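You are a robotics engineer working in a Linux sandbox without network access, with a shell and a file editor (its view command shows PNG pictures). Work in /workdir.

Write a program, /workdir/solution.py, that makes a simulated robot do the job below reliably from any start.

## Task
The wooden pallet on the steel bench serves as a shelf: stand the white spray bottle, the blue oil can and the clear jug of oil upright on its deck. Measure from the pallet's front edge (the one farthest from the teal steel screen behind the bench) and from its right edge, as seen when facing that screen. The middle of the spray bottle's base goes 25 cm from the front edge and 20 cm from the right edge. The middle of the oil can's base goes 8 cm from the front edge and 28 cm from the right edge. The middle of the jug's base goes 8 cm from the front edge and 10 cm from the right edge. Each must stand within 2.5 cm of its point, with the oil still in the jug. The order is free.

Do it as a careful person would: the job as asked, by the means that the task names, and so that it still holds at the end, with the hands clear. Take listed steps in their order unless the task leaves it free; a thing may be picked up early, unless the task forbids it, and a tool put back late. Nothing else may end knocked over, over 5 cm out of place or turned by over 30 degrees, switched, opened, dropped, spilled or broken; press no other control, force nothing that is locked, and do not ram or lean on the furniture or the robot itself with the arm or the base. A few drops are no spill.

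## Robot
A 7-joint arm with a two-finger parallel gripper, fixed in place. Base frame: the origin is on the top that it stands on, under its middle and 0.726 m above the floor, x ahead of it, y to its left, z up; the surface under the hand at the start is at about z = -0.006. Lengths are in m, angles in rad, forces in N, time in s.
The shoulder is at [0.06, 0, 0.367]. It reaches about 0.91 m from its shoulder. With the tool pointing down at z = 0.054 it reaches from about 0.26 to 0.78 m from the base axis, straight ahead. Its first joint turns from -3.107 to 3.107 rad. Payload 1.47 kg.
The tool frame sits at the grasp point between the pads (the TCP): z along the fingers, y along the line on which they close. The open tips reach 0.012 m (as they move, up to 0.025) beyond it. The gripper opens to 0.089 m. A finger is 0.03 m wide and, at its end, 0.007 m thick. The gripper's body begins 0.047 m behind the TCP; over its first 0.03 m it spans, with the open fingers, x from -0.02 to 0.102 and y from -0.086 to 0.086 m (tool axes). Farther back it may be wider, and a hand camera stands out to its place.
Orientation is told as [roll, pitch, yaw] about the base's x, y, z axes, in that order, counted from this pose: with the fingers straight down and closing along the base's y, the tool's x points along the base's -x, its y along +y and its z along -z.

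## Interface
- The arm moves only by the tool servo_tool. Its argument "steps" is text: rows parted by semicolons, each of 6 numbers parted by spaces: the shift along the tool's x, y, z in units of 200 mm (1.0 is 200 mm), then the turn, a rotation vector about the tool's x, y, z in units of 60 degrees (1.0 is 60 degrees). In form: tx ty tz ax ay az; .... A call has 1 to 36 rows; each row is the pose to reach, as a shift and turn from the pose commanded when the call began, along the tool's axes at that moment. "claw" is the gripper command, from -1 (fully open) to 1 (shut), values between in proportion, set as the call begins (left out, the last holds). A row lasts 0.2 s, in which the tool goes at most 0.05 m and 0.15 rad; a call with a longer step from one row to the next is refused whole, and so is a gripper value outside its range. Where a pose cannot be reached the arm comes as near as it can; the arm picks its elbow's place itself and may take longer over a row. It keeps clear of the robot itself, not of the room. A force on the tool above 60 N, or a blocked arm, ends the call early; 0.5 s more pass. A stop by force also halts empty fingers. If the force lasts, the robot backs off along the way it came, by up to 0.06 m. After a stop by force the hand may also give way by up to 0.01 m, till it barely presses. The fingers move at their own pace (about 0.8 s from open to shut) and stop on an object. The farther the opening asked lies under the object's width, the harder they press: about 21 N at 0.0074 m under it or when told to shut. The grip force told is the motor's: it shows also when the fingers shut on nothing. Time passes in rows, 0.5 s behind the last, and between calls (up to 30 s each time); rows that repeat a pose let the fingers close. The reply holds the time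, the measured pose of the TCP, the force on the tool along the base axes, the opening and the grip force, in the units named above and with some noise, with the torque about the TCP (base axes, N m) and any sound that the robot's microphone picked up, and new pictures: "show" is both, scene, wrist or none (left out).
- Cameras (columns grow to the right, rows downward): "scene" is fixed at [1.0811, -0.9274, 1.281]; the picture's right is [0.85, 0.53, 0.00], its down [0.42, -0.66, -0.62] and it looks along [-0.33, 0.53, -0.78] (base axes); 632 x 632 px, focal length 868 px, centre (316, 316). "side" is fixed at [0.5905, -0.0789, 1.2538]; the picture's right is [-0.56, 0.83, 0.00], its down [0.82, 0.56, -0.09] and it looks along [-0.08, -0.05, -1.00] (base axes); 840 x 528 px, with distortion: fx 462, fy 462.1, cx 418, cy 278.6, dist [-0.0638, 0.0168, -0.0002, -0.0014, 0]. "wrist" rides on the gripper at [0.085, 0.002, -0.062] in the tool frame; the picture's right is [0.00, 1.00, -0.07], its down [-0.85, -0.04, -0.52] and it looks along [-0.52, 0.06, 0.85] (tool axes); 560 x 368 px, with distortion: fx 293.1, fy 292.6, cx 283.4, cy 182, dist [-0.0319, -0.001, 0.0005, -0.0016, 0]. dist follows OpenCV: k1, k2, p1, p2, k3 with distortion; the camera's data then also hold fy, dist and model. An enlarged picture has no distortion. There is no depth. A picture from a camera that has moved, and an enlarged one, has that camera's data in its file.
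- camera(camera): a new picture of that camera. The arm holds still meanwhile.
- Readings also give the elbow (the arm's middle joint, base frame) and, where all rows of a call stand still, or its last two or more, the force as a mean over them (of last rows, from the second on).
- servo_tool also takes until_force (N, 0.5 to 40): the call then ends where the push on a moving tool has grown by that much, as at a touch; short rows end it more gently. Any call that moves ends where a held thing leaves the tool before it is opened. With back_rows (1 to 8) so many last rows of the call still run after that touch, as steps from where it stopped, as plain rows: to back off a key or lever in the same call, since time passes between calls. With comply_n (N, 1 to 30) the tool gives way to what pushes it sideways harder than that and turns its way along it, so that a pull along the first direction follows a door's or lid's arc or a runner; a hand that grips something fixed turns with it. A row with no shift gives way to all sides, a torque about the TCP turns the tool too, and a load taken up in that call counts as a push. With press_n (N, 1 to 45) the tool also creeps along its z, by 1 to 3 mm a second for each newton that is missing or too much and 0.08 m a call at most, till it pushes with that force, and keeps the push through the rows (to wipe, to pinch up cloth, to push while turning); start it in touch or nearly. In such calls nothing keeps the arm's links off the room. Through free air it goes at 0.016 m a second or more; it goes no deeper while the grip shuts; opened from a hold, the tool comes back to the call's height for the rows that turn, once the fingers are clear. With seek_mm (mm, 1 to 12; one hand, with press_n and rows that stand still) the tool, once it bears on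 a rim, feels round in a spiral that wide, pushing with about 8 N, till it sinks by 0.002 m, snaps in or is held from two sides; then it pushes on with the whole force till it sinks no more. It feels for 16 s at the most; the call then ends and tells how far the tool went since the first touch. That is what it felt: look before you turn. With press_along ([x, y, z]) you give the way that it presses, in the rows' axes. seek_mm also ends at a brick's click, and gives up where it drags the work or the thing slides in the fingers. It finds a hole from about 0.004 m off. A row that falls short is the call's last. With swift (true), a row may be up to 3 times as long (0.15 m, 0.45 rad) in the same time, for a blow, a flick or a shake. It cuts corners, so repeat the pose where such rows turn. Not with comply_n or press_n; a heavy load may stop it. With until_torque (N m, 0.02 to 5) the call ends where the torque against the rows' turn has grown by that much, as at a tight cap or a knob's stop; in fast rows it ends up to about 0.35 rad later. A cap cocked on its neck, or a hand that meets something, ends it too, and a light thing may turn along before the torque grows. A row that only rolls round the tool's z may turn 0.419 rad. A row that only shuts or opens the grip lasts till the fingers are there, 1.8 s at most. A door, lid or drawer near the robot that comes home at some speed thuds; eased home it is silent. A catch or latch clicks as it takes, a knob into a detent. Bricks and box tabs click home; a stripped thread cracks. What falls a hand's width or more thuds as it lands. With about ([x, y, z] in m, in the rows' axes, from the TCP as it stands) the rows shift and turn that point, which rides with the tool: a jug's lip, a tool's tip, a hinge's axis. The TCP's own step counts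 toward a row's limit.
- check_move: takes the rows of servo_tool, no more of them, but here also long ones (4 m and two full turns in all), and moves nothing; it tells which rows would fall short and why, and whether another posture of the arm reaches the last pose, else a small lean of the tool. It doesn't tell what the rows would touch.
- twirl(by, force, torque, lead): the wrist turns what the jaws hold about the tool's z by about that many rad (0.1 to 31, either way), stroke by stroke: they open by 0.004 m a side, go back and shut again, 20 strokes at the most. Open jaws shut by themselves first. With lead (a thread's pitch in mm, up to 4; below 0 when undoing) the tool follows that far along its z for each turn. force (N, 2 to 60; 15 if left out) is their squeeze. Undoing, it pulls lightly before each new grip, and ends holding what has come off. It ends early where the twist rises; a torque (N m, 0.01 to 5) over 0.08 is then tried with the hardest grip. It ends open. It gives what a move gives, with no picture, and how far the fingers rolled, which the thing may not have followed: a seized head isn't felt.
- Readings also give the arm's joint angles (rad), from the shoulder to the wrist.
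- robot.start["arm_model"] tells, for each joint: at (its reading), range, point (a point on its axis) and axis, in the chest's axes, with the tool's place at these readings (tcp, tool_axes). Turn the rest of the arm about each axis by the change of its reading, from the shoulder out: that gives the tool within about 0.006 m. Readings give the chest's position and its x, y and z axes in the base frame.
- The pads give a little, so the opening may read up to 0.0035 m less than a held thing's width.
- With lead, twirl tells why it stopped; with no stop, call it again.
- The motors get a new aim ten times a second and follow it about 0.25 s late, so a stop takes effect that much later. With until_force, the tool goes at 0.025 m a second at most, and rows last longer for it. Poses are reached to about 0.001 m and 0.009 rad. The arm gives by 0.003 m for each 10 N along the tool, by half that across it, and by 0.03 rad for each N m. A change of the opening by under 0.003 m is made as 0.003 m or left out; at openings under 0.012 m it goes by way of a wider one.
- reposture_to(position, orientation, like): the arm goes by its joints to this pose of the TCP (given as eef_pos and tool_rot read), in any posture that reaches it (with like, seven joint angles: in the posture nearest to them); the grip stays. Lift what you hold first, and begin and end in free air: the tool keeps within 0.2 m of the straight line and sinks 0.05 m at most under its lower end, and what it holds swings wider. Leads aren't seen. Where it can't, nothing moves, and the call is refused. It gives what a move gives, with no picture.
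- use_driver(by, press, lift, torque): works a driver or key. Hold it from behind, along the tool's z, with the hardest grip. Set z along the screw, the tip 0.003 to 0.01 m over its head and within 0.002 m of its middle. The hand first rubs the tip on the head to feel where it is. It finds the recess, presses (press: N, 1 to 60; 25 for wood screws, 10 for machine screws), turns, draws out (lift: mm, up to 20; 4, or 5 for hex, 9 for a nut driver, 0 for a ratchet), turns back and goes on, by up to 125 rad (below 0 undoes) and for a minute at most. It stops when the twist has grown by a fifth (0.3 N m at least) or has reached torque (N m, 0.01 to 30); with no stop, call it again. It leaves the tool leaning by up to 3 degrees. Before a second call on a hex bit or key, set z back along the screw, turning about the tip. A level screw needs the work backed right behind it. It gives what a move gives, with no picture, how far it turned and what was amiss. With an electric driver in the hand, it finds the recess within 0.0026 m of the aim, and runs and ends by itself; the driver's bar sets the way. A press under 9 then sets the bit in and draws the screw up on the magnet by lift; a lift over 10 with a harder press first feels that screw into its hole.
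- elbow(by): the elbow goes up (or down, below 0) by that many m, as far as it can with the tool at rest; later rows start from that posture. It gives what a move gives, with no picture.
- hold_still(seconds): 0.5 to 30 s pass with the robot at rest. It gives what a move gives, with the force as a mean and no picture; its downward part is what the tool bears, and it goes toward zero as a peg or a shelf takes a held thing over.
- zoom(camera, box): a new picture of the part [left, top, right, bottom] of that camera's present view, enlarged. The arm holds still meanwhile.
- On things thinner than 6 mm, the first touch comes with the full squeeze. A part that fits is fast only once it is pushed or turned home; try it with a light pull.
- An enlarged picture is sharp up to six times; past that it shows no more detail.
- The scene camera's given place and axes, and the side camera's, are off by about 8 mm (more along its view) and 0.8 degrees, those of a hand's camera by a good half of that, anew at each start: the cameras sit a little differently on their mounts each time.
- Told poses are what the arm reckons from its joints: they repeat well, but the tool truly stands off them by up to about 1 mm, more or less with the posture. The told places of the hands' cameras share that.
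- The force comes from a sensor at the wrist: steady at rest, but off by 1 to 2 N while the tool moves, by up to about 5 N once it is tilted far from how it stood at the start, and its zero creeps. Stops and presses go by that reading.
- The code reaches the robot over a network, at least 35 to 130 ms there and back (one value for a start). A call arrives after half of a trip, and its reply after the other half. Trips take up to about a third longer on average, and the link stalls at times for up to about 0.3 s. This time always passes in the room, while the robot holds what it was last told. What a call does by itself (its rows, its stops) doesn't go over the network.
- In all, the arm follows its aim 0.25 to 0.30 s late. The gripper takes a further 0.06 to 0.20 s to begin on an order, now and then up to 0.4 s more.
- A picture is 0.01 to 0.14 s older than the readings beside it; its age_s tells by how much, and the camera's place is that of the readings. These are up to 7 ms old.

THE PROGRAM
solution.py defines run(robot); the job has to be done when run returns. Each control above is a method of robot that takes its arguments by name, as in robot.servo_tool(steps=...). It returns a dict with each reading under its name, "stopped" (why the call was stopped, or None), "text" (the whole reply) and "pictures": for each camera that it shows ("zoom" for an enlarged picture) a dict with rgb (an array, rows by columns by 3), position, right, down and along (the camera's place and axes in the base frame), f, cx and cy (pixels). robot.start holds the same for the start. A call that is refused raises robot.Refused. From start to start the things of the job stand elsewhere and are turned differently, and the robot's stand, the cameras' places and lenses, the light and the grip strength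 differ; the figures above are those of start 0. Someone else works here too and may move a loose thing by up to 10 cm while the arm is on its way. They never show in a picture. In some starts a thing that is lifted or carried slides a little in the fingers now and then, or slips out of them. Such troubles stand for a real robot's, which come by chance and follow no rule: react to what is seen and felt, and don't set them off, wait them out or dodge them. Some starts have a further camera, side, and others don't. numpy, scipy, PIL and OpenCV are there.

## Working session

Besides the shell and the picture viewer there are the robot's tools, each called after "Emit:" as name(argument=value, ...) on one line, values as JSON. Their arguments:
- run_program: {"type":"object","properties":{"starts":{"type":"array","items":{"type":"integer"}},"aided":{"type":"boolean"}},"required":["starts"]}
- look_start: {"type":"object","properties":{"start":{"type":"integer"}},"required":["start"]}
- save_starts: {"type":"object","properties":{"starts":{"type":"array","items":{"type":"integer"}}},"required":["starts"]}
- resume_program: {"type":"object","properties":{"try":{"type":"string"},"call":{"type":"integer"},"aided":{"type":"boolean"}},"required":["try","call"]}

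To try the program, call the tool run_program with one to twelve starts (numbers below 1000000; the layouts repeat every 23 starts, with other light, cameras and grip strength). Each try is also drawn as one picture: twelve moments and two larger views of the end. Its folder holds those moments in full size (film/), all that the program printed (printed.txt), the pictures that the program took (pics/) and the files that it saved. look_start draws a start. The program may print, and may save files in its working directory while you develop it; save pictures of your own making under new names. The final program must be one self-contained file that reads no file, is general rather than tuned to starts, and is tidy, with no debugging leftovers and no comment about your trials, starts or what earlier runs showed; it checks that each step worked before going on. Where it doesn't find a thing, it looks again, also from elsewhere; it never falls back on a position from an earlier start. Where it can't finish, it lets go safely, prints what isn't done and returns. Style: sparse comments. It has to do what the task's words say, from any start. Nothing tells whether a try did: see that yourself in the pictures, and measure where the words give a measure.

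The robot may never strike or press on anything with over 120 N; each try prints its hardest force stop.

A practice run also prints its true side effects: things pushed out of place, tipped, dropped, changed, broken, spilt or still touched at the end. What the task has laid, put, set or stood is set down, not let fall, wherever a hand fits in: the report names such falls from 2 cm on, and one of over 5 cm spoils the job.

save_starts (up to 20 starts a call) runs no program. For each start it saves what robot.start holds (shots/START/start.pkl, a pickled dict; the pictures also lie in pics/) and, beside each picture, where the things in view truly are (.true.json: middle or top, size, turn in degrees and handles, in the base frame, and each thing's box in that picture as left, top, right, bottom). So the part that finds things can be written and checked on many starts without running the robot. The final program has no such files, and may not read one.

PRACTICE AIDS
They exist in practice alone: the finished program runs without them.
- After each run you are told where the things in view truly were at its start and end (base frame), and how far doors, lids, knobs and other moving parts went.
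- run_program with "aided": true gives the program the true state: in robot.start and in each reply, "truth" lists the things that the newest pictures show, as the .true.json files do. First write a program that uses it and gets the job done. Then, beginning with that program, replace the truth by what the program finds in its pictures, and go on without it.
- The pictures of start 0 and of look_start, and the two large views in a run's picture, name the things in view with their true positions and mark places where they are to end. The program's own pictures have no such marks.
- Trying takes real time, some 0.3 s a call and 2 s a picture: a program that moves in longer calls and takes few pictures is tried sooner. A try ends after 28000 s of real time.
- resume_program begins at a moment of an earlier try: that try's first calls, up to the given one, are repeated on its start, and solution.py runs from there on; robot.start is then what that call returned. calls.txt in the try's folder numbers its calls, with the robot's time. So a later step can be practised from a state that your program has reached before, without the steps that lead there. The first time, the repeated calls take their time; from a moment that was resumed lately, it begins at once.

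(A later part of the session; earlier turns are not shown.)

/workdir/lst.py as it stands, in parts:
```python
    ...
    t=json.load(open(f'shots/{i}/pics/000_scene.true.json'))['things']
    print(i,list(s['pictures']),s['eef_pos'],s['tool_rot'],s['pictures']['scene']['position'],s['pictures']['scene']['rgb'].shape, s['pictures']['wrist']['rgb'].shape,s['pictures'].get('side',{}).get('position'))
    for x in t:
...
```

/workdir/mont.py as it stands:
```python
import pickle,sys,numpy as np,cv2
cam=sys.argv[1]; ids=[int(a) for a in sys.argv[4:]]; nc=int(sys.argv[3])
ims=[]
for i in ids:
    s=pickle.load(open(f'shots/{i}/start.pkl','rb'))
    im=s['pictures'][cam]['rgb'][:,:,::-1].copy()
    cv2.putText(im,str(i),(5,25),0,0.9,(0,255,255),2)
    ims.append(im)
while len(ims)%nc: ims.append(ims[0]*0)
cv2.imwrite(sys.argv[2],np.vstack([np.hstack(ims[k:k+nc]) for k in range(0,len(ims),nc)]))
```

View /workdir/v/a.jpg

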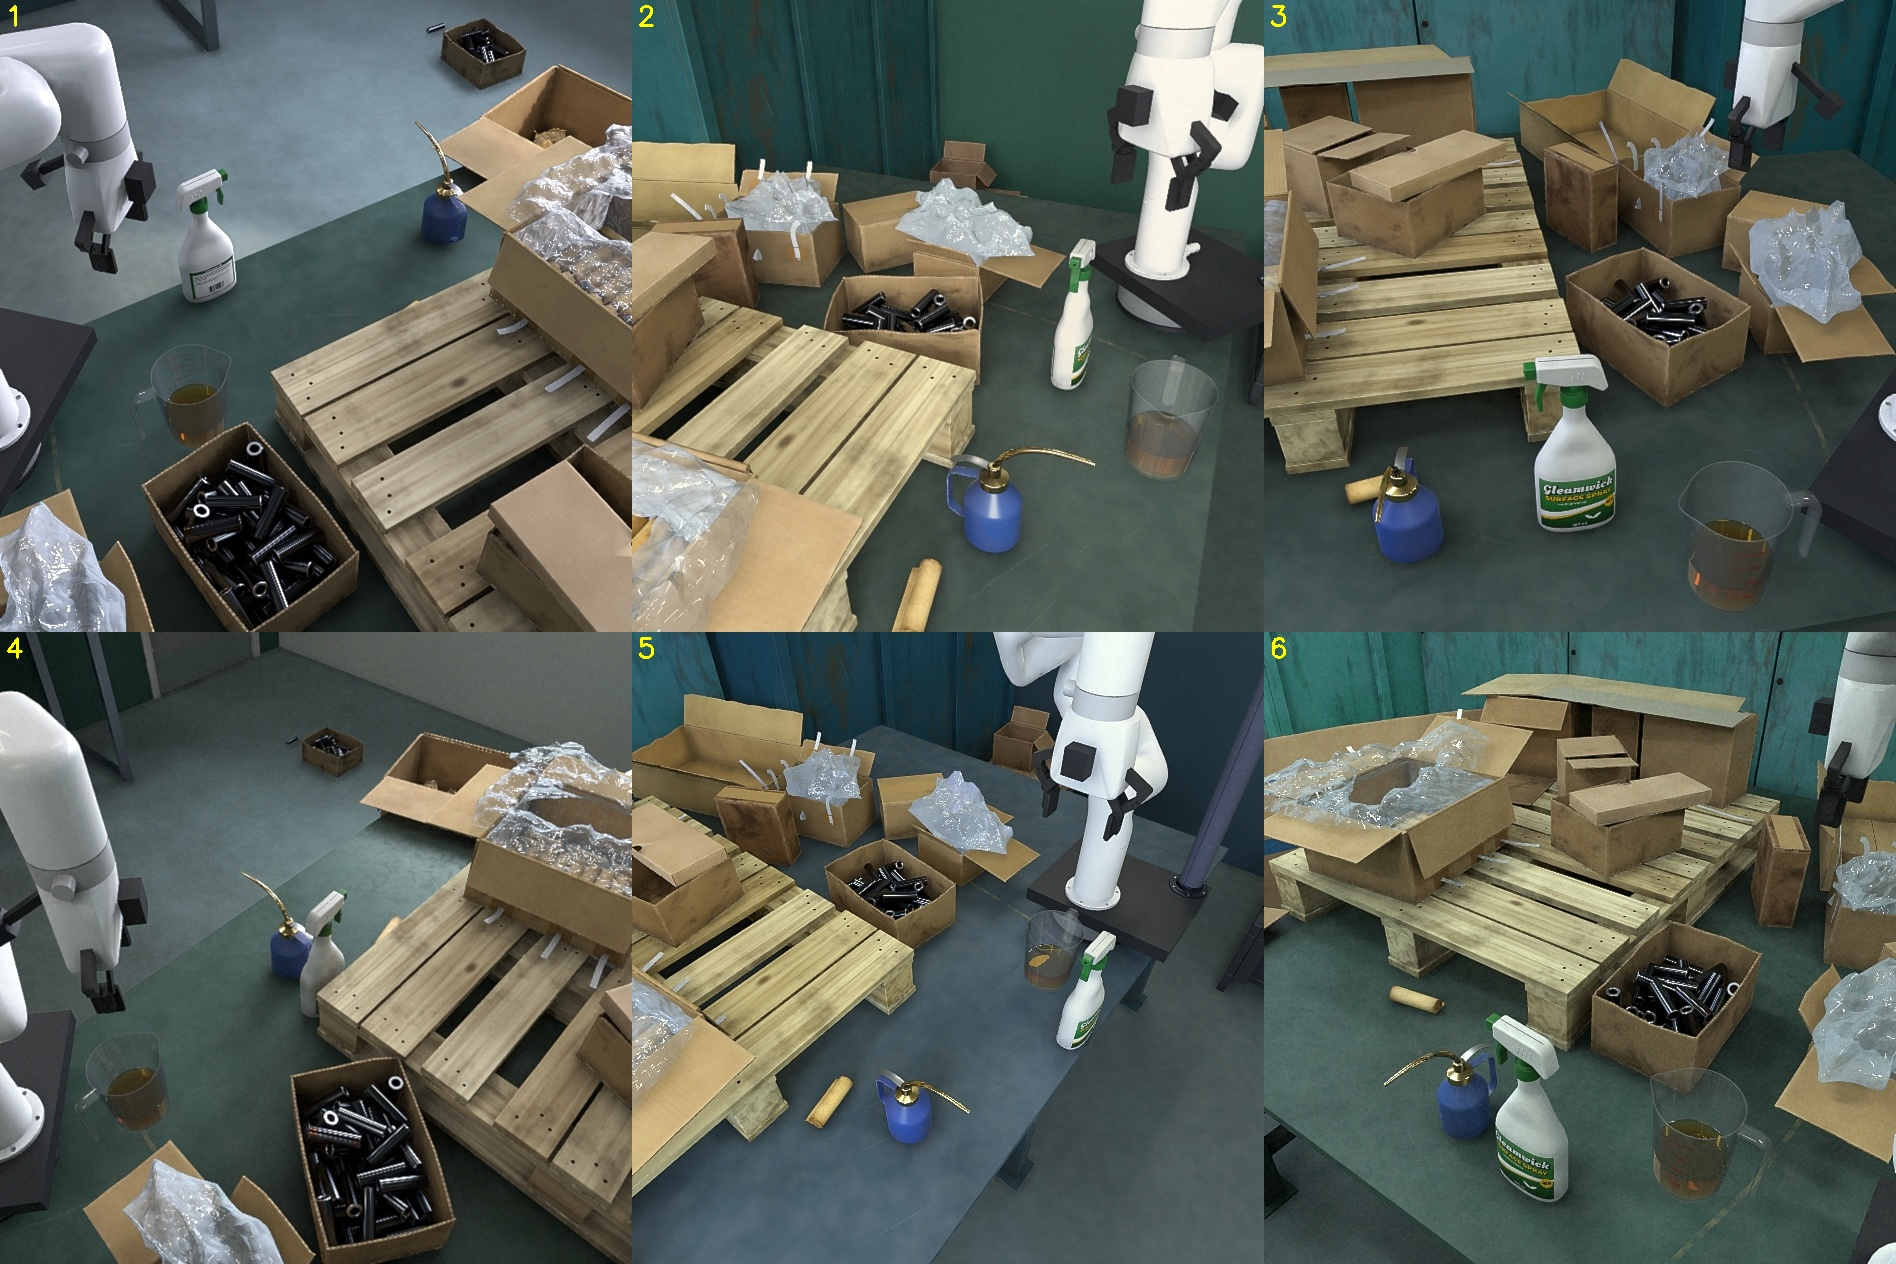

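View /workdir/v/b.jpg

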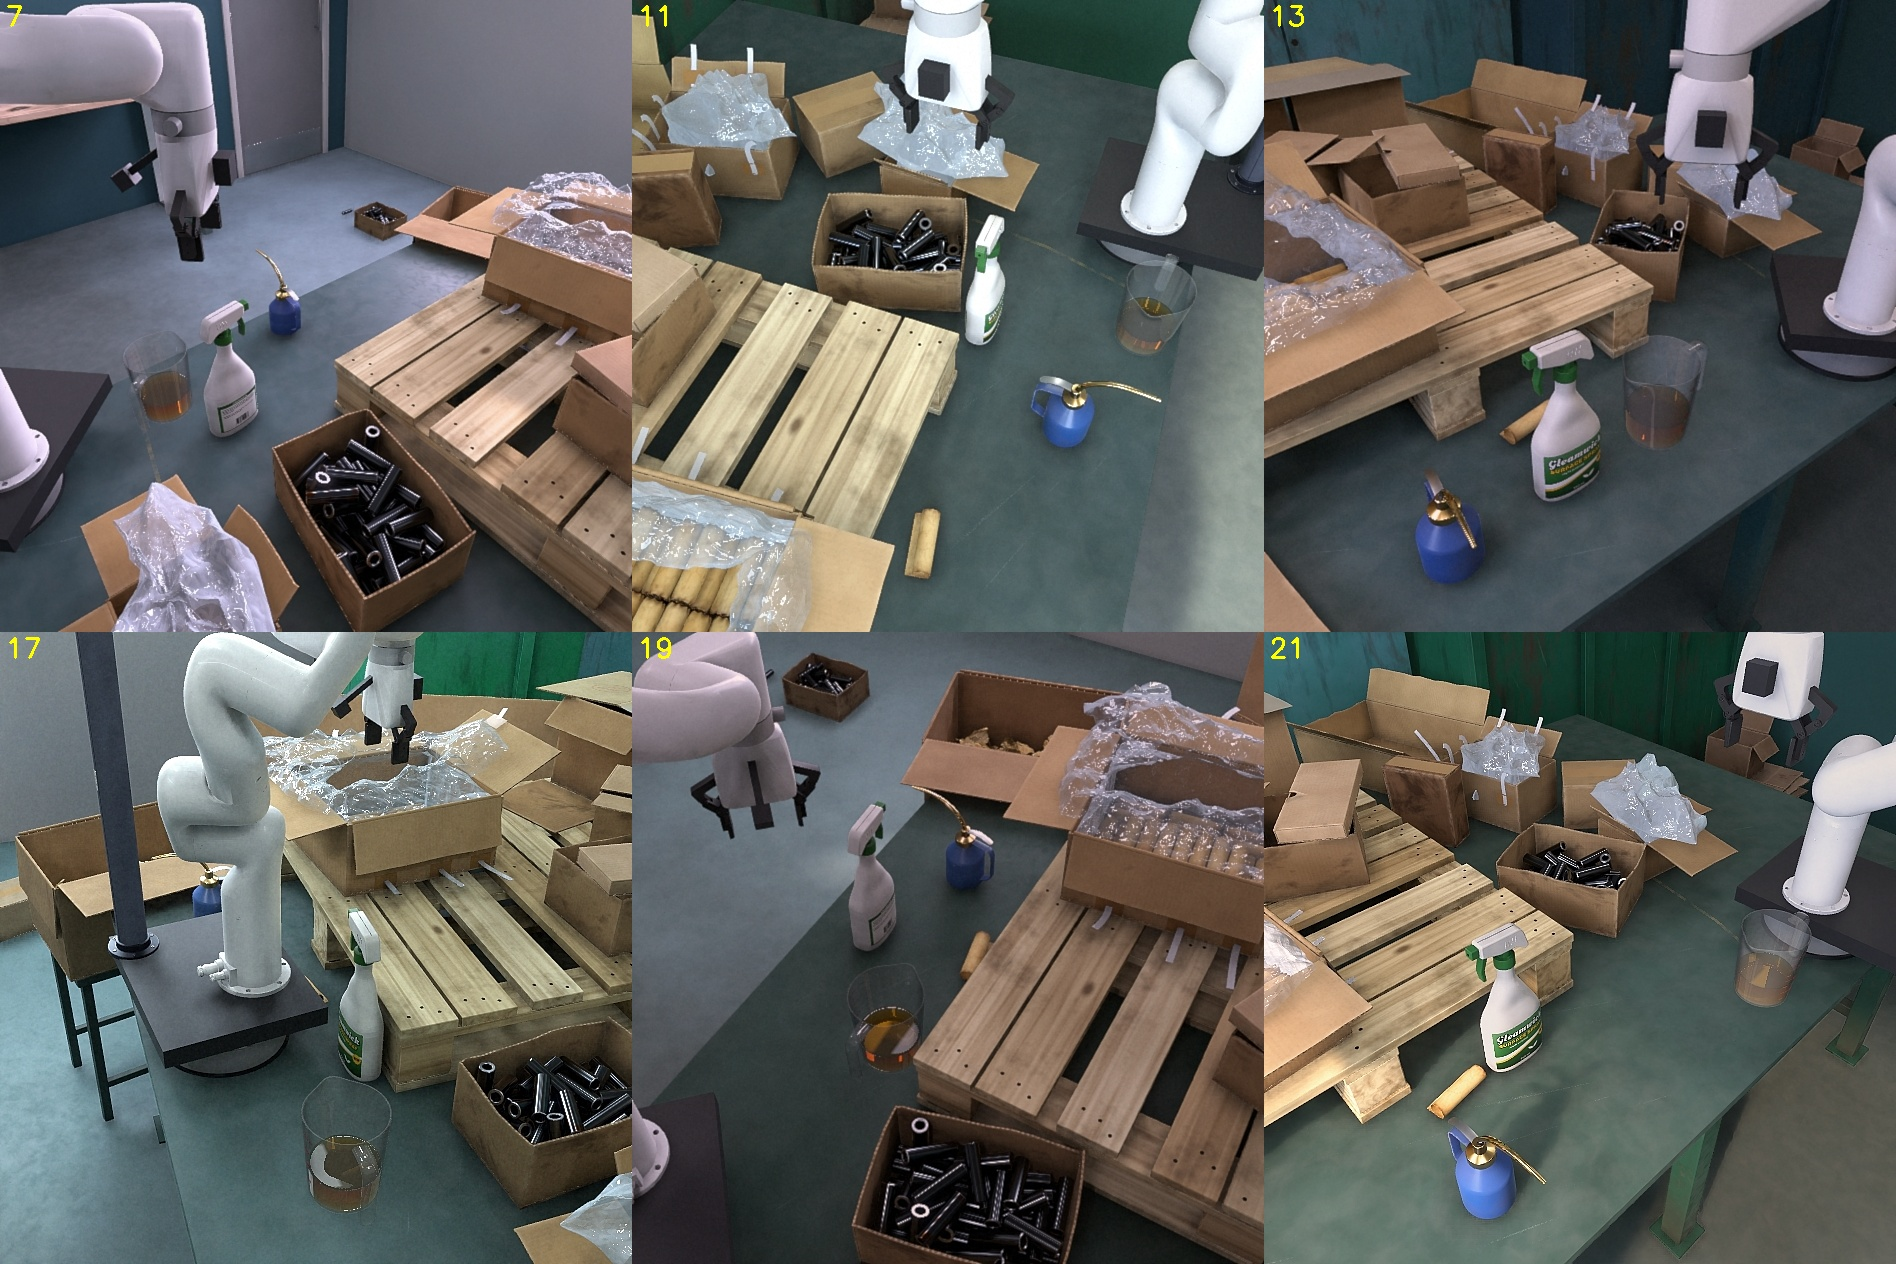

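```bash
cd /workdir; python3 mont.py side v/a.jpg 2 1 4 8 13 17 21; python3 mont.py wrist v/b.jpg 3 1 2 3 4 5 6 7 13 17; cat > rel.py <<'E'
import pickle,json,numpy as np
np.set_printoptions(precision=3,suppress=True)
for i in range(23):
    t={x['name']:x for x in json.load(open(f'shots/{i}/pics/000_scene.true.json'))['things']}
    p=t['front of the pallet']; a=np.radians(p['yaw'])
    ex=np.array([np.cos(a),np.sin(a)]); ey=np.array([-ex[1],ex[0]])
    c=np.array(p['top'][:2])+0.22*ex-0.18*ey
    R=np.array([ex,ey])
    o=f"{i} corner {c} yaw {p['yaw']} robot {R@(np.array([0.06,0])-c)}"
    for n in['spray bottle','oil can','oil jug']:
        q=np.array(t[n]['centre'][:2]); o+=f" | {R@(q-c)} {(t[n]['yaw']-p['yaw']+180)%360-180:.0f} r={np.hypot(q[0]-.06,q[1]):.2f}"
    g=[c-0.2*ex+0.25*ey,c-.28*ex+.08*ey,c-.1*ex+.08*ey]
    print(o,np.array([np.hypot(q[0]-.06,q[1]) for q in g]))
E
python3 rel.py
```

```text
0 corner [ 0.406 -0.233] yaw -180.0 robot [ 0.346 -0.233] | [-0.168 -0.152] 4 r=0.52 | [-0.477 -0.268] 87 r=0.82 | [ 0.136 -0.291] -2 r=0.22 [0.729 0.7   0.545]
1 corner [0.461 0.182] yaw -134.0 robot [ 0.409 -0.162] | [-0.046 -0.328] 2 r=0.48 | [-0.52  -0.257] 87 r=0.93 | [ 0.127 -0.057] -4 r=0.30 [0.735 0.73  0.564]
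2 corner [0.566 0.152] yaw -142.0 robot [ 0.492 -0.191] | [ 0.207 -0.1  ] 1 r=0.30 | [-0.168 -0.13 ] 93 r=0.66 | [ 0.083 -0.282] 2 r=0.42 [0.821 0.819 0.652]
3 corner [0.483 0.208] yaw -131.0 robot [ 0.434 -0.183] | [-0.045 -0.157] 0 r=0.48 | [-0.265 -0.185] 85 r=0.70 | [ 0.14  -0.289] -2 r=0.31 [0.768 0.761 0.595]
4 corner [0.582 0.167] yaw -141.0 robot [ 0.511 -0.198] | [-0.076 -0.052] 3 r=0.60 | [-0.098 -0.199] 92 r=0.61 | [ 0.338 -0.128] 5 r=0.19 [0.84  0.838 0.671]
5 corner [ 0.469 -0.2  ] yaw 180.0 robot [ 0.409 -0.2  ] | [ 0.111 -0.337] -1 r=0.33 | [-0.248 -0.228] 92 r=0.66 | [ 0.227 -0.208] 2 r=0.18 [0.757 0.744 0.581]
6 corner [ 0.631 -0.167] yaw -179.0 robot [ 0.568 -0.177] | [ 0.096 -0.232] -2 r=0.48 | [-0.047 -0.239] 86 r=0.62 | [ 0.286 -0.1  ] -1 r=0.29 [0.879 0.886 0.716]
7 corner [0.573 0.261] yaw -134.0 robot [ 0.544 -0.188] | [ 0.169 -0.108] 5 r=0.38 | [-0.099 -0.314] 87 r=0.65 | [ 0.264 -0.224] 39 r=0.28 [0.863 0.866 0.697]
8 corner [0.483 0.14 ] yaw -135.0 robot [ 0.398 -0.2  ] | [ 0.013 -0.111] -4 r=0.39 | [-0.168 -0.116] 85 r=0.57 | [ 0.018 -0.245] -1 r=0.38 [0.749 0.734 0.572]
9 corner [0.568 0.187] yaw -137.0 robot [ 0.499 -0.21 ] | [-0.004 -0.218] -1 r=0.50 | [-0.208 -0.212] 95 r=0.71 | [ 0.231 -0.084] 4 r=0.30 [0.837 0.831 0.666]
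10 corner [0.534 0.25 ] yaw -134.0 robot [ 0.509 -0.167] | [-0.038 -0.286] -1 r=0.56 | [-0.2   -0.118] 87 r=0.71 | [ 0.187 -0.15 ] -4 r=0.32 [0.822 0.827 0.657]
11 corner [ 0.48  -0.258] yaw 180.0 robot [ 0.42  -0.258] | [ 0.115 -0.013] 0 r=0.39 | [-0.039 -0.24 ] 86 r=0.46 | [ 0.215 -0.302] -6 r=0.21 [0.802 0.777 0.62 ]
12 corner [0.529 0.16 ] yaw -138.0 robot [ 0.455 -0.195] | [-0.152 -0.172] 0 r=0.61 | [-0.249 -0.3  ] 93 r=0.71 | [ 0.041 -0.134] 6 r=0.42 [0.792 0.785 0.62 ]
13 corner [ 0.043 -0.364] yaw 134.0 robot [ 0.25  -0.265] | [-0.329 -0.188] 1 r=0.58 | [-0.523 -0.232] 84 r=0.77 | [-0.133 -0.182] 4 r=0.39 [0.684 0.632 0.491]
14 corner [0.506 0.15 ] yaw -135.0 robot [ 0.421 -0.21 ] | [-0.125 -0.139] -5 r=0.55 | [-0.327 -0.285] 86 r=0.75 | [-0.026 -0.316] -2 r=0.46 [0.773 0.759 0.596]
15 corner [0.521 0.19 ] yaw -131.0 robot [ 0.446 -0.223] | [-0.08  -0.181] 5 r=0.53 | [-0.346 -0.197] 85 r=0.79 | [ 0.208 -0.058] -6 r=0.29 [0.801 0.787 0.624]
16 corner [0.507 0.138] yaw -135.0 robot [ 0.414 -0.219] | [ 0.052 -0.062] -3 r=0.39 | [-0.353 -0.288] 89 r=0.77 | [ 0.108 -0.186] -1 r=0.31 [0.772 0.755 0.594]
17 corner [ 0.203 -0.259] yaw -97.0 robot [-0.24  -0.173] | [-0.094 -0.033] 0 r=0.20 | [-0.595 -0.202] 95 r=0.36 | [ 0.164 -0.144] 0 r=0.41 [0.425 0.256 0.289]
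18 corner [0.549 0.127] yaw -141.0 robot [ 0.46  -0.209] | [ 0.064 -0.19 ] -4 r=0.40 | [-0.158 -0.25 ] 89 r=0.62 | [ 0.19  -0.071] -6 r=0.30 [0.804 0.794 0.63 ]
19 corner [ 0.103 -0.421] yaw 135.0 robot [ 0.328 -0.268] | [-0.278 -0.26 ] 3 r=0.61 | [-0.487 -0.214] 87 r=0.82 | [-0.057 -0.094] -1 r=0.42 [0.739 0.7   0.551]
20 corner [0.583 0.171] yaw -139.0 robot [ 0.506 -0.214] | [-0.127 -0.041] 1 r=0.66 | [-0.272 -0.289] 92 r=0.78 | [ 0.236 -0.104] -3 r=0.29 [0.845 0.84  0.674]
21 corner [ 0.482 -0.258] yaw 176.0 robot [ 0.439 -0.228] | [-0.191 -0.056] 0 r=0.65 | [-0.371 -0.257] 94 r=0.81 | [ 0.263 -0.255] -2 r=0.18 [0.798 0.782 0.621]
22 corner [0.487 0.214] yaw -133.0 robot [ 0.448 -0.167] | [ 0.086 -0.313] -4 r=0.39 | [-0.258 -0.23 ] 96 r=0.71 | [ 0.126 -0.072] -6 r=0.34 [0.77  0.769 0.601]
```

View /workdir/v/a.jpg

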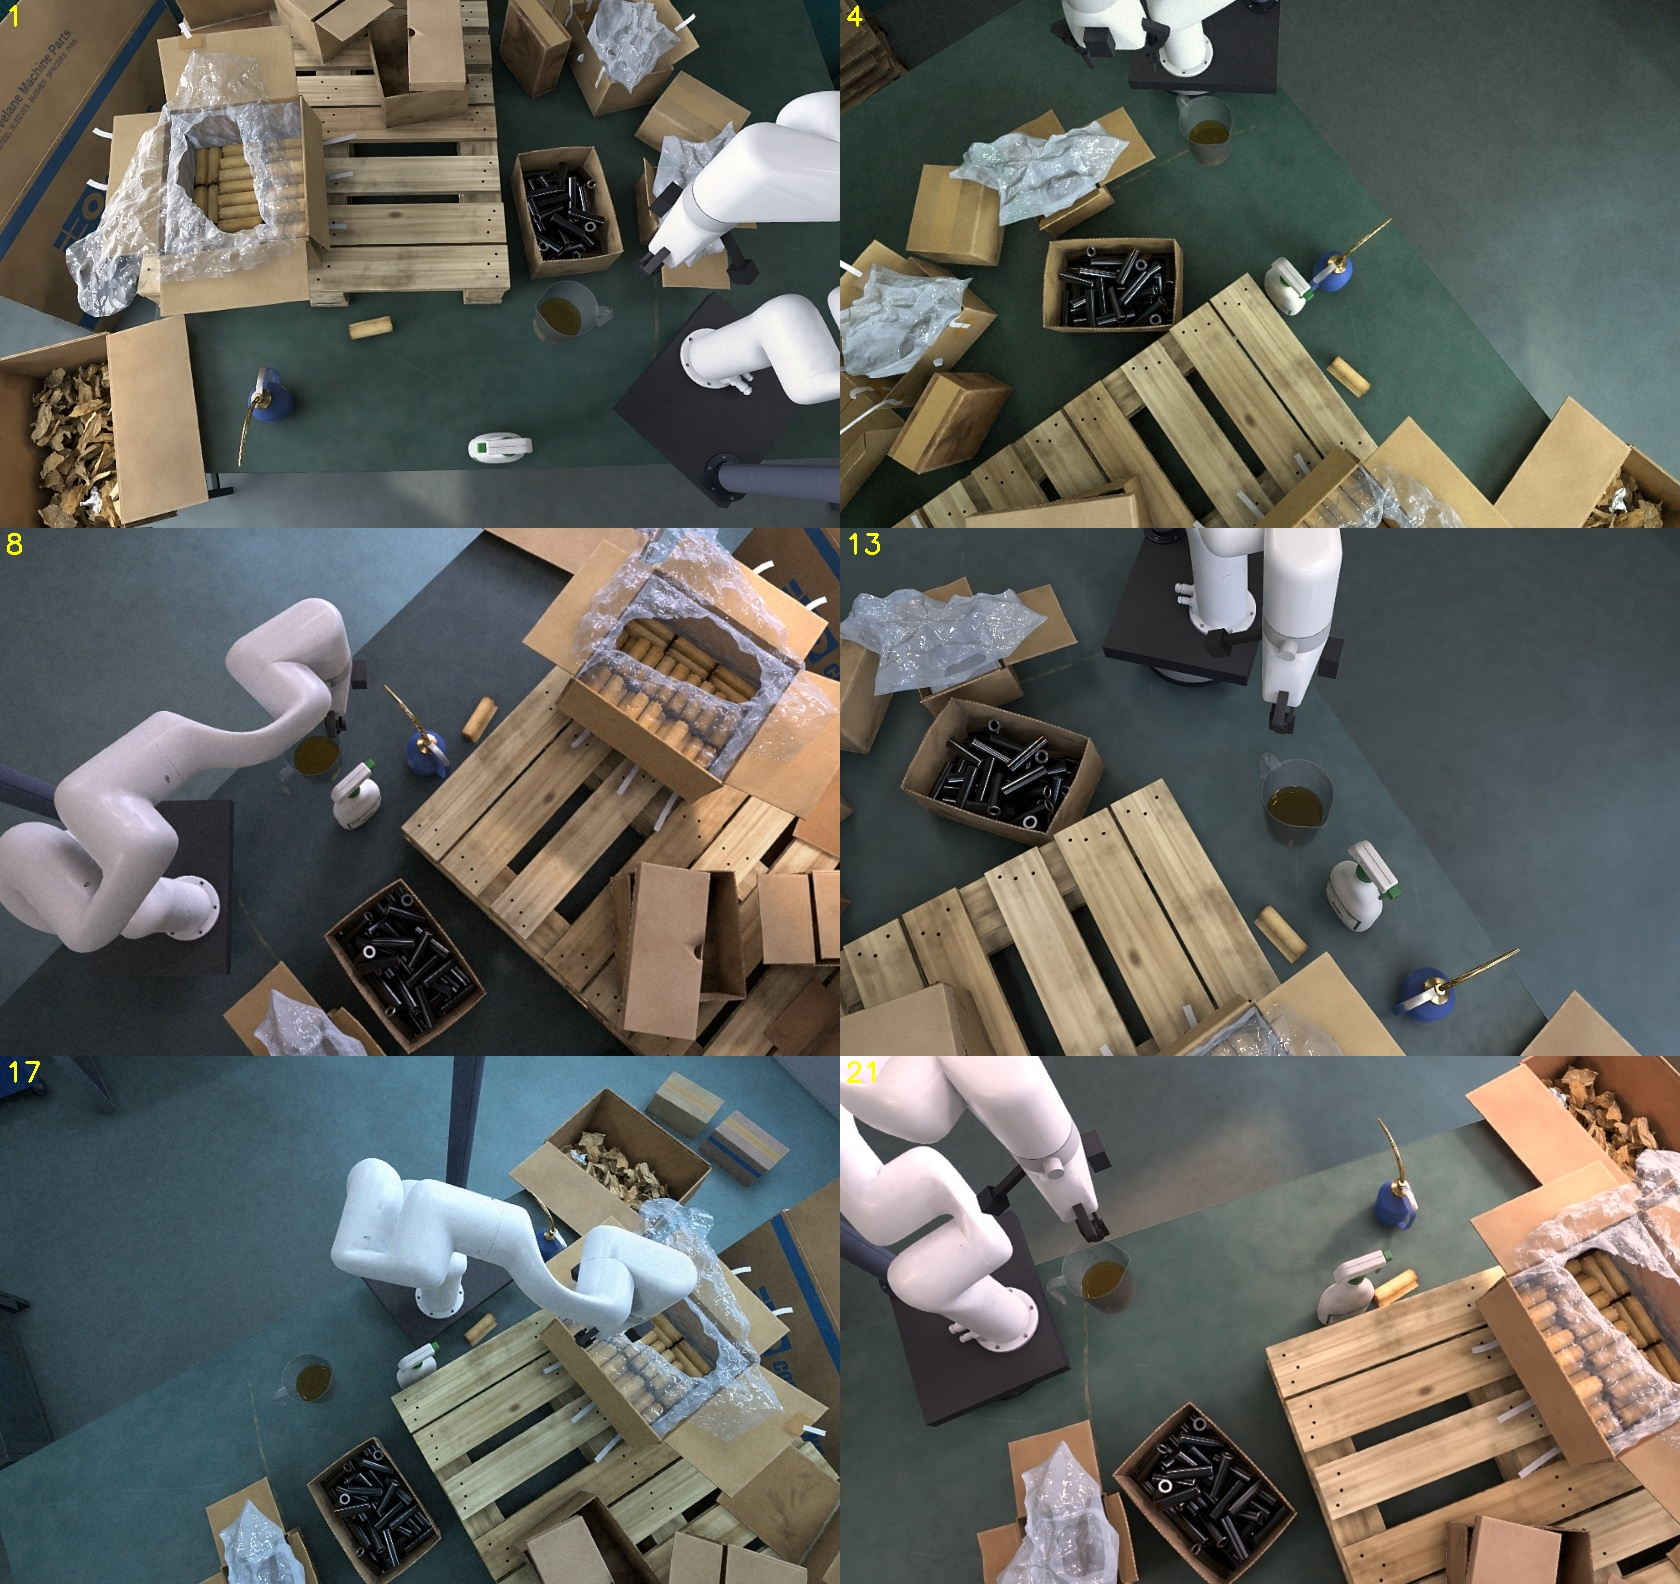

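View /workdir/v/b.jpg

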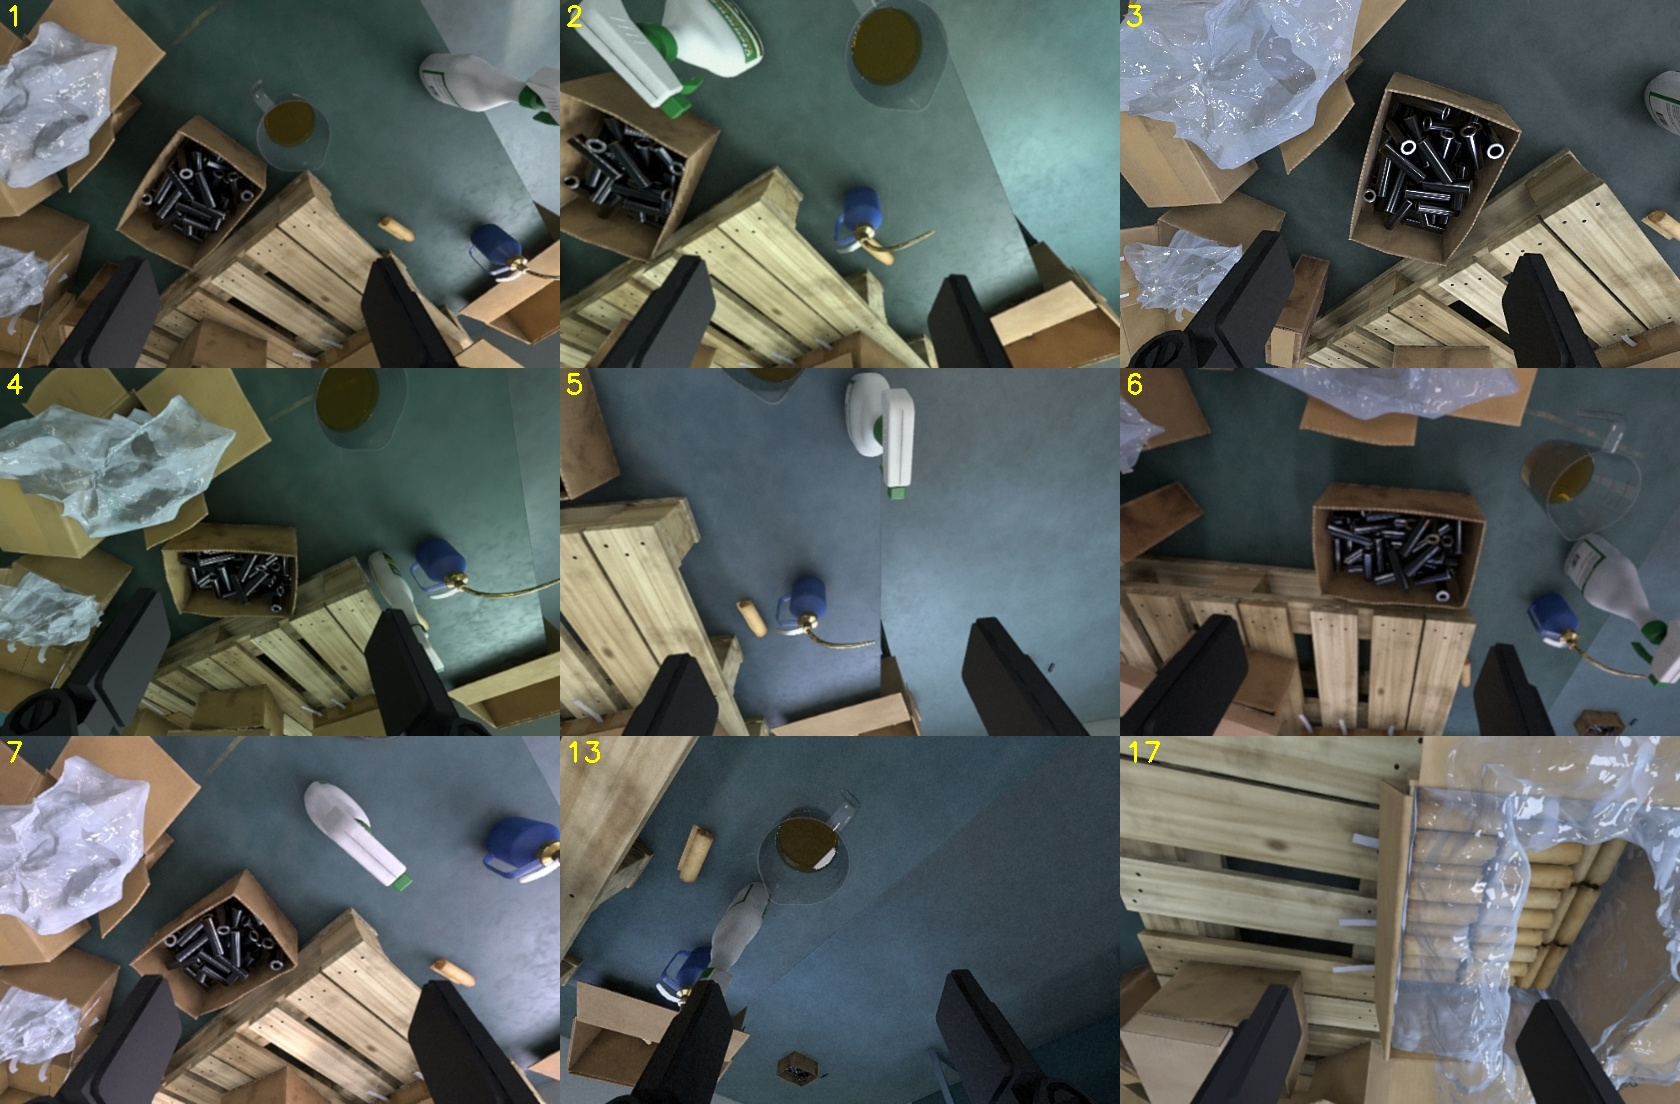

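```bash
cd /workdir; cat > rel.py <<'E'
import pickle,json,numpy as np
np.set_printoptions(precision=3,suppress=True)
for i in range(32):
    s=pickle.load(open(f'shots/{i}/start.pkl','rb'))
    sh=np.array(s['chest position'])+s['arm_model']['point'][0]
    t={x['name']:x for x in json.load(open(f'shots/{i}/pics/000_scene.true.json'))['things']}
    p=t['front of the pallet']; a=np.radians(p['yaw'])
    ex=np.array([np.cos(a),np.sin(a)]); ey=np.array([-ex[1],ex[0]])
    c=np.array(p['top'][:2])+0.22*ex-0.18*ey
    g=[c-0.2*ex+0.25*ey,c-.28*ex+.08*ey,c-.1*ex+.08*ey]
    w=s['pictures']['wrist']
    R=np.diag([-1,1,-1])
    print(i,sh,np.array([np.linalg.norm(t[n]['centre'][:2]-sh[:2]) for n in['spray bottle','oil can','oil jug']]),np.array([np.linalg.norm(q-sh[:2]) for q in g]),R@(w['position']-s['eef_pos']),R@w['along'],w['f'],s['joint angles'])
E
python3 rel.py
```

```text
0 [ 0.06  -0.     0.367] [0.52  0.824 0.218] [0.729 0.7   0.545] [ 0.085  0.003 -0.062] [-0.522  0.06   0.851] 293.1 [-0.604, -0.047, 0.11, 1.798, 0.005, 1.391, 2.646]
1 [0.06  0.    0.367] [0.485 0.934 0.301] [0.735 0.73  0.564] [ 0.084 -0.002 -0.062] [-0.46   0.021  0.887] 249.1 [1.049, -0.801, -0.387, 2.234, -0.276, 1.667, -2.395]
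2 [ 0.06  -0.     0.367] [0.3   0.663 0.42 ] [0.821 0.819 0.652] [ 0.091 -0.003 -0.06 ] [-0.555  0.037  0.831] 276.9 [0.593, -0.168, 0.084, 1.936, 0.014, 1.372, -2.468]
3 [0.06  0.    0.367] [0.48  0.7   0.313] [0.768 0.761 0.595] [ 0.086  0.006 -0.06 ] [-0.542 -0.041  0.839] 267.9 [1.166, -1.004, -0.864, 2.26, -0.7, 1.653, -2.606]
4 [0.06  0.    0.367] [0.605 0.609 0.187] [0.84  0.838 0.671] [ 0.085 -0.005 -0.062] [-0.575  0.025  0.818] 252.2 [-1.333, -1.045, 0.59, 2.199, 0.527, 1.861, 2.297]
5 [0.06  0.    0.367] [0.328 0.658 0.182] [0.757 0.744 0.581] [ 0.089  0.001 -0.063] [-0.531  0.056  0.845] 292.5 [1.388, -0.768, -0.728, 2.007, -0.489, 1.738, -2.41]
6 [ 0.06  -0.     0.367] [0.475 0.618 0.292] [0.878 0.886 0.715] [ 0.089  0.007 -0.06 ] [-0.508  0.008  0.861] 277.8 [-0.599, -0.127, -0.265, 1.796, -0.033, 1.468, 2.283]
7 [0.06  0.    0.367] [0.383 0.655 0.282] [0.863 0.866 0.697] [ 0.084 -0.001 -0.062] [-0.508 -0.042  0.86 ] 261.9 [1.269, -0.525, -0.63, 2.075, -0.302, 1.508, -2.417]
8 [0.06  0.    0.367] [0.395 0.572 0.382] [0.748 0.733 0.571] [ 0.09  -0.001 -0.066] [-0.525  0.012  0.851] 273.6 [0.62, -0.086, 0.145, 1.913, 0.014, 1.312, -2.381]
9 [0.06  0.    0.367] [0.504 0.707 0.296] [0.837 0.831 0.666] [ 0.088  0.003 -0.062] [-0.501 -0.05   0.864] 273.2 [0.716, 0.044, 0.129, 1.784, -0.007, 1.312, -2.299]
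10 [ 0.06  -0.     0.367] [0.56  0.711 0.323] [0.822 0.827 0.657] [ 0.086  0.001 -0.063] [-0.462  0.001  0.887] 248.4 [1.054, -0.431, 0.103, 2.231, 0.044, 1.34, -2.004]
11 [0.06  0.    0.367] [0.391 0.459 0.209] [0.801 0.777 0.62 ] [ 0.092  0.007 -0.063] [-0.573  0.002  0.819] 273.8 [-0.782, -0.052, 0.049, 1.705, 0.002, 1.491, 2.409]
12 [0.06  0.    0.367] [0.608 0.712 0.419] [0.792 0.785 0.62 ] [ 0.09   0.001 -0.064] [-0.499  0.014  0.866] 276.4 [1.258, -0.878, -0.853, 2.105, -0.623, 1.679, -2.595]
13 [ 0.06  -0.     0.367] [0.584 0.774 0.392] [0.684 0.632 0.491] [ 0.087 -0.002 -0.063] [-0.509  0.004  0.861] 259.7 [-1.122, -0.389, 0.07, 2.239, 0.028, 1.288, 2.077]
14 [0.06  0.    0.367] [0.55  0.753 0.46 ] [0.773 0.759 0.596] [ 0.093  0.006 -0.065] [-0.577 -0.032  0.816] 284.5 [1.428, -0.951, -0.791, 2.053, -0.637, 1.812, -2.419]
15 [0.06  0.    0.367] [0.528 0.792 0.29 ] [0.801 0.787 0.624] [ 0.087 -0.001 -0.065] [-0.577 -0.04   0.816] 260.4 [0.792, 0.054, 0.101, 1.784, -0.005, 1.306, -2.246]
16 [ 0.06  -0.     0.367] [0.395 0.77  0.307] [0.772 0.755 0.594] [ 0.087  0.    -0.064] [-0.442  0.026  0.897] 232.3 [0.824, -0.04, 0.077, 1.766, 0.003, 1.415, -2.243]
17 [0.06  0.    0.367] [0.202 0.356 0.406] [0.425 0.256 0.289] [ 0.091 -0.004 -0.061] [-0.52   0.01   0.854] 257.3 [1.063, -0.56, -0.496, 2.244, -0.258, 1.408, -2.463]
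18 [0.06  0.    0.367] [0.396 0.619 0.303] [0.804 0.794 0.63 ] [ 0.085 -0.002 -0.063] [-0.549 -0.023  0.836] 269.2 [-1.023, -0.195, 0.476, 1.95, 0.091, 1.367, 2.569]
19 [ 0.06  -0.     0.367] [0.606 0.816 0.422] [0.739 0.7   0.551] [ 0.088  0.005 -0.063] [-0.501  0.021  0.865] 256.8 [-0.778, -0.209, 0.037, 2.077, 0.009, 1.274, 2.396]
20 [0.06  0.    0.367] [0.657 0.781 0.292] [0.845 0.84  0.674] [ 0.09   0.001 -0.061] [-0.531 -0.021  0.847] 256.4 [0.885, -0.49, -0.168, 2.142, -0.08, 1.485, -2.4]
21 [0.06  0.    0.367] [0.654 0.811 0.179] [0.798 0.782 0.621] [ 0.085  0.007 -0.061] [-0.529  0.012  0.848] 283.3 [-1.335, -1.004, 0.574, 2.196, 0.496, 1.834, 2.279]
22 [0.06  0.    0.367] [0.39  0.708 0.336] [0.77  0.769 0.601] [ 0.092 -0.004 -0.061] [-0.566  0.039  0.824] 247.5 [-0.606, -0.524, 0.286, 2.255, 0.143, 1.396, 2.759]
23 [0.06  0.    0.367] [0.52  0.824 0.218] [0.729 0.7   0.545] [ 0.087  0.004 -0.062] [-0.478  0.047  0.877] 288.2 [-1.129, -0.188, 0.063, 1.92, 0.014, 1.412, 2.073]
24 [0.06  0.    0.367] [0.485 0.934 0.301] [0.735 0.73  0.564] [ 0.094  0.007 -0.064] [-0.47   0.035  0.882] 267.5 [1.55, -0.892, -0.764, 1.937, -0.6, 1.874, -2.335]
25 [0.06  0.    0.367] [0.3   0.663 0.42 ] [0.821 0.819 0.651] [ 0.09  -0.005 -0.061] [-0.551 -0.056  0.832] 252.4 [-0.74, -0.312, 0.26, 1.948, 0.079, 1.497, 2.644]
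26 [0.06  0.    0.367] [0.48  0.7   0.313] [0.768 0.761 0.595] [ 0.087  0.005 -0.06 ] [-0.481 -0.024  0.876] 293.3 [1.265, -0.857, -0.871, 2.086, -0.62, 1.672, -2.608]
27 [0.06  0.    0.367] [0.605 0.609 0.187] [0.84  0.838 0.671] [ 0.091  0.007 -0.061] [-0.538 -0.035  0.842] 284.2 [1.051, -0.796, -0.384, 2.218, -0.271, 1.676, -2.395]
28 [0.06  0.    0.367] [0.328 0.658 0.182] [0.758 0.744 0.582] [ 0.093  0.003 -0.063] [-0.534 -0.036  0.845] 244.7 [0.815, -0.229, -0.175, 2.037, -0.044, 1.33, -2.492]
29 [0.06  0.    0.367] [0.475 0.618 0.292] [0.879 0.886 0.716] [ 0.085 -0.002 -0.059] [-0.46  -0.032  0.887] 256.6 [-0.682, -0.374, -0.009, 2.058, -0.003, 1.456, 2.45]
30 [0.06  0.    0.367] [0.383 0.655 0.26 ] [0.863 0.866 0.697] [ 0.092  0.001 -0.065] [-0.554 -0.022  0.833] 226.7 [0.679, 0.033, 0.133, 1.789, -0.003, 1.321, -2.328]
31 [0.06  0.    0.367] [0.395 0.572 0.382] [0.748 0.734 0.571] [ 0.088 -0.001 -0.062] [-0.456  0.064  0.887] 237.5 [0.883, -0.017, 0.113, 1.843, 0.002, 1.316, -2.145]
```

```bash
mkdir -p /workdir/dev; cd /workdir; cat > dev/base0.py <<'E'
import pickle, time
import numpy as np, cv2
from scipy.spatial.transform import Rotation as Rot
np.set_printoptions(precision=4, suppress=True, linewidth=170)
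DOWN = np.diag([-1., 1, -1])

def tool_axes(az, tilt, roll=0):
    h = np.array([np.cos(az), np.sin(az), 0]); up = np.array([0, 0, 1.])
    z = h*np.sin(tilt) - up*np.cos(tilt); x = h*np.cos(tilt) + up*np.sin(tilt)
    return np.c_[x, np.cross(z, x), z] @ Rot.from_rotvec([0, 0, roll]).as_matrix()

class Kin:
    def __init__(s, start):
        m = start['arm_model']; c = np.array(start['chest position'])
        s.at = np.array(m['at']); s.lo, s.hi = np.array(m['range']).T
        s.pt = np.array(m['point']) + c; s.ax = np.array(m['axis']); s.ax /= np.linalg.norm(s.ax, axis=1)[:, None]
        s.tcp = np.array(m['tcp']) + c; s.R = np.array(m['tool_axes']).T
    def fk(s, q):
        R = np.eye(3); t = np.zeros(3); P = []; A = []
        Rs = Rot.from_rotvec(s.ax*(q - s.at)[:, None]).as_matrix()
        for i in range(7):
            P.append(R@s.pt[i] + t); A.append(R@s.ax[i])
            R = R@Rs[i]; t = P[-1] - R@s.pt[i]
        return R@s.tcp + t, R@s.R, np.array(P), np.array(A)
    def ik(s, p, R, q):
        q = np.array(q, float)
        for _ in range(200):
            p0, R0, P, A = s.fk(q)
            e = np.r_[p - p0, .3*Rot.from_matrix(R@R0.T).as_rotvec()]
            if np.linalg.norm(e) < 1e-4: return q
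            J = np.r_[np.cross(A, p0 - P).T, .3*A.T]
            d = J.T@np.linalg.solve(J@J.T + 1e-4*np.eye(6), e)
            q = np.clip(q + d*min(1, .3/abs(d).max()), s.lo, s.hi)
        return None

class Arm:
    def __init__(s, robot):
        s.r = robot; s.kin = Kin(robot.start) if 'arm_model' in robot.start else None; s.take(robot.start); s.log = []
    def take(s, o):
        s.o = o; s.p = np.array(o['eef_pos']); s.R = Rot.from_euler('xyz', o['tool_rot']).as_matrix()@DOWN
        s.q = np.array(o['joint angles']); return o
    def rows(s, way, v=.04, w=.12):
        out = []; p0, R0 = s.p, s.R
        for p, R in way:
            rv = Rot.from_matrix(R0.T@R).as_rotvec()
            n = max(1, int(np.ceil(max(np.linalg.norm(p - p0)/v, np.linalg.norm(rv)/w))))
            out += [(p0 + (p - p0)*k/n, R0@Rot.from_rotvec(rv*k/n).as_matrix()) for k in range(1, n + 1)]
            p0, R0 = p, R
        return out
    def text(s, rows):
        return ';'.join(' '.join('%.5f' % x for x in np.r_[s.R.T@(p - s.p)/.2, Rot.from_matrix(s.R.T@R).as_rotvec()/(np.pi/3)]) for p, R in rows)
    def go(s, p, R=None, v=.04, w=.12, **kw):
        rows = s.rows([(np.array(p, float), s.R if R is None else R)], v, w)
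        for k in range(0, len(rows), 24):
            s.take(s.r.servo_tool(steps=s.text(rows[k:k + 24]), **kw))
            if s.o['stopped']: print('STOP', s.o['stopped']); break
        return s.o
    def grip(s, c):
        return s.take(s.r.servo_tool(steps='0 0 0 0 0 0;0 0 0 0 0 0;0 0 0 0 0 0', claw=c))
    def repost(s, p, R):
        az = np.arctan2(p[1], p[0] - .06)
        q = s.kin.ik(p, R, [az, 0, 0, 1.8, 0, 1, 0])
        kw = {} if q is None else dict(like=[float(x) for x in q])
        s.take(s.r.reposture_to(position=[float(x) for x in p], orientation=[float(x) for x in Rot.from_matrix(R@DOWN).as_euler('xyz')], **kw))
        print('repost', q, s.q)
    def snap(s, cam='wrist', box=None, tag=''):
        o = s.r.camera(camera=cam) if box is None else s.r.zoom(camera=cam, box=[int(b) for b in box])
        pic = list(o['pictures'].values())[0]
        s.log.append(dict(tag=tag, cam=cam, pic=pic, p=s.p, R=s.R, q=s.q, truth=o.get('truth'), w=s.o['gripper_width']))
        s.truth = {t['name']: t for t in o.get('truth') or []}
        return pic
    def save(s): pickle.dump(s.log, open('log.pkl', 'wb'))

def proj(pic, X):
    d = (np.atleast_2d(X) - pic['position'])@np.array([pic['right'], pic['down'], pic['along']]).T
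    x, y = d[:, 0]/d[:, 2], d[:, 1]/d[:, 2]
    k1, k2, p1, p2, k3 = pic.get('dist', [0]*5); r = x*x + y*y; g = 1 + r*(k1 + r*(k2 + r*k3))
    return np.c_[(x*g + 2*p1*x*y + p2*(r + 2*x*x))*pic['f'] + pic['cx'], (y*g + p1*(r + 2*y*y) + 2*p2*x*y)*pic.get('fy', pic['f']) + pic['cy']]
def zbox(pic, X, half):
    u = proj(pic, X)[0]; r = half*pic['f']/((np.array(X) - pic['position'])@pic['along']); h, w = pic['rgb'].shape[:2]
    r = min(r, h/2 - 1); u = np.clip(u, r, [w - r, h - r])
    return [u[0] - r, u[1] - r, u[0] + r, u[1] + r]
E
cat > dev/e1.py <<'E'
def run(robot):
    a = Arm(robot); T = {t['name']: t for t in robot.start['truth']}
    w = robot.start['pictures']['wrist']; cp = a.R.T@(w['position'] - a.p); ca = a.R.T@w['along']
    sc = robot.start['pictures']['scene']
    for n in ['oil can', 'oil jug', 'spray bottle']:
        a.snap('scene', zbox(sc, T[n]['centre'], .15 if n[0] == 's' else .11), n)
    p = np.array([.4, .2, .36]); d = p - sc['position']; az = np.arctan2(d[1], d[0])
    a.repost(p, tool_axes(az, 0)); print(a.o['text'])
    a.snap('scene', None, 'hand'); a.snap('side', None, 'hand')
    a.go(p, tool_axes(az + np.pi/2, 0)); print(a.o['text'])
    a.snap('scene', None, 'hand')
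    a.go(p + [0, 0, .06])
    sd = robot.start['pictures']['side']
    p = np.array([.62, .45, .55]); az = np.arctan2(p[1], p[0] - .06)
    a.go(p, tool_axes(az, np.pi/2)); print(a.q, a.p)
    a.snap('side', zbox(sd, p - a.R[:, 2]*.12, .19), 'hand'); a.snap('side', None, 'hand')
    a.grip(0); a.snap('side', zbox(sd, p - a.R[:, 2]*.12, .19), 'hand'); print(a.o['text'])
    a.grip(1); a.snap('side', zbox(sd, p - a.R[:, 2]*.12, .19), 'hand'); print(a.o['text'])
    a.go(p, tool_axes(az, np.pi/2, np.pi/2), claw=-1); print(a.q, a.p)
    a.snap('side', zbox(sd, p - a.R[:, 2]*.12, .19), 'hand')
    a.go(p, tool_axes(az, np.pi/2))
    for n, z in [('oil can', .3), ('spray bottle', .36), ('oil jug', .33)]:
        c = np.array(T[n]['centre']); az = np.arctan2(c[1], c[0] - .06)
        R = tool_axes(az, .5 if n != 'oil jug' else .2); v = R@ca
        p = c - v*(z + .09 - c[2])/-v[2] - R@cp
        a.go([p[0], p[1], .42], R); a.go(p, R); print(n, a.q, a.p - p)
        pic = a.snap('wrist', None, n); a.snap('wrist', zbox(pic, c, .12), n)
        a.go([p[0], p[1], .42], R)
    print(robot.check_move(steps='0 0 -0.2 0 0 0; 4 0 0 0 0 0'))
    print({k: v for k, v in robot.camera(camera='wrist').items() if k != 'pictures'})
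    a.save()
E
cat dev/base0.py dev/e1.py > solution.py
```

```text
(no output)
```

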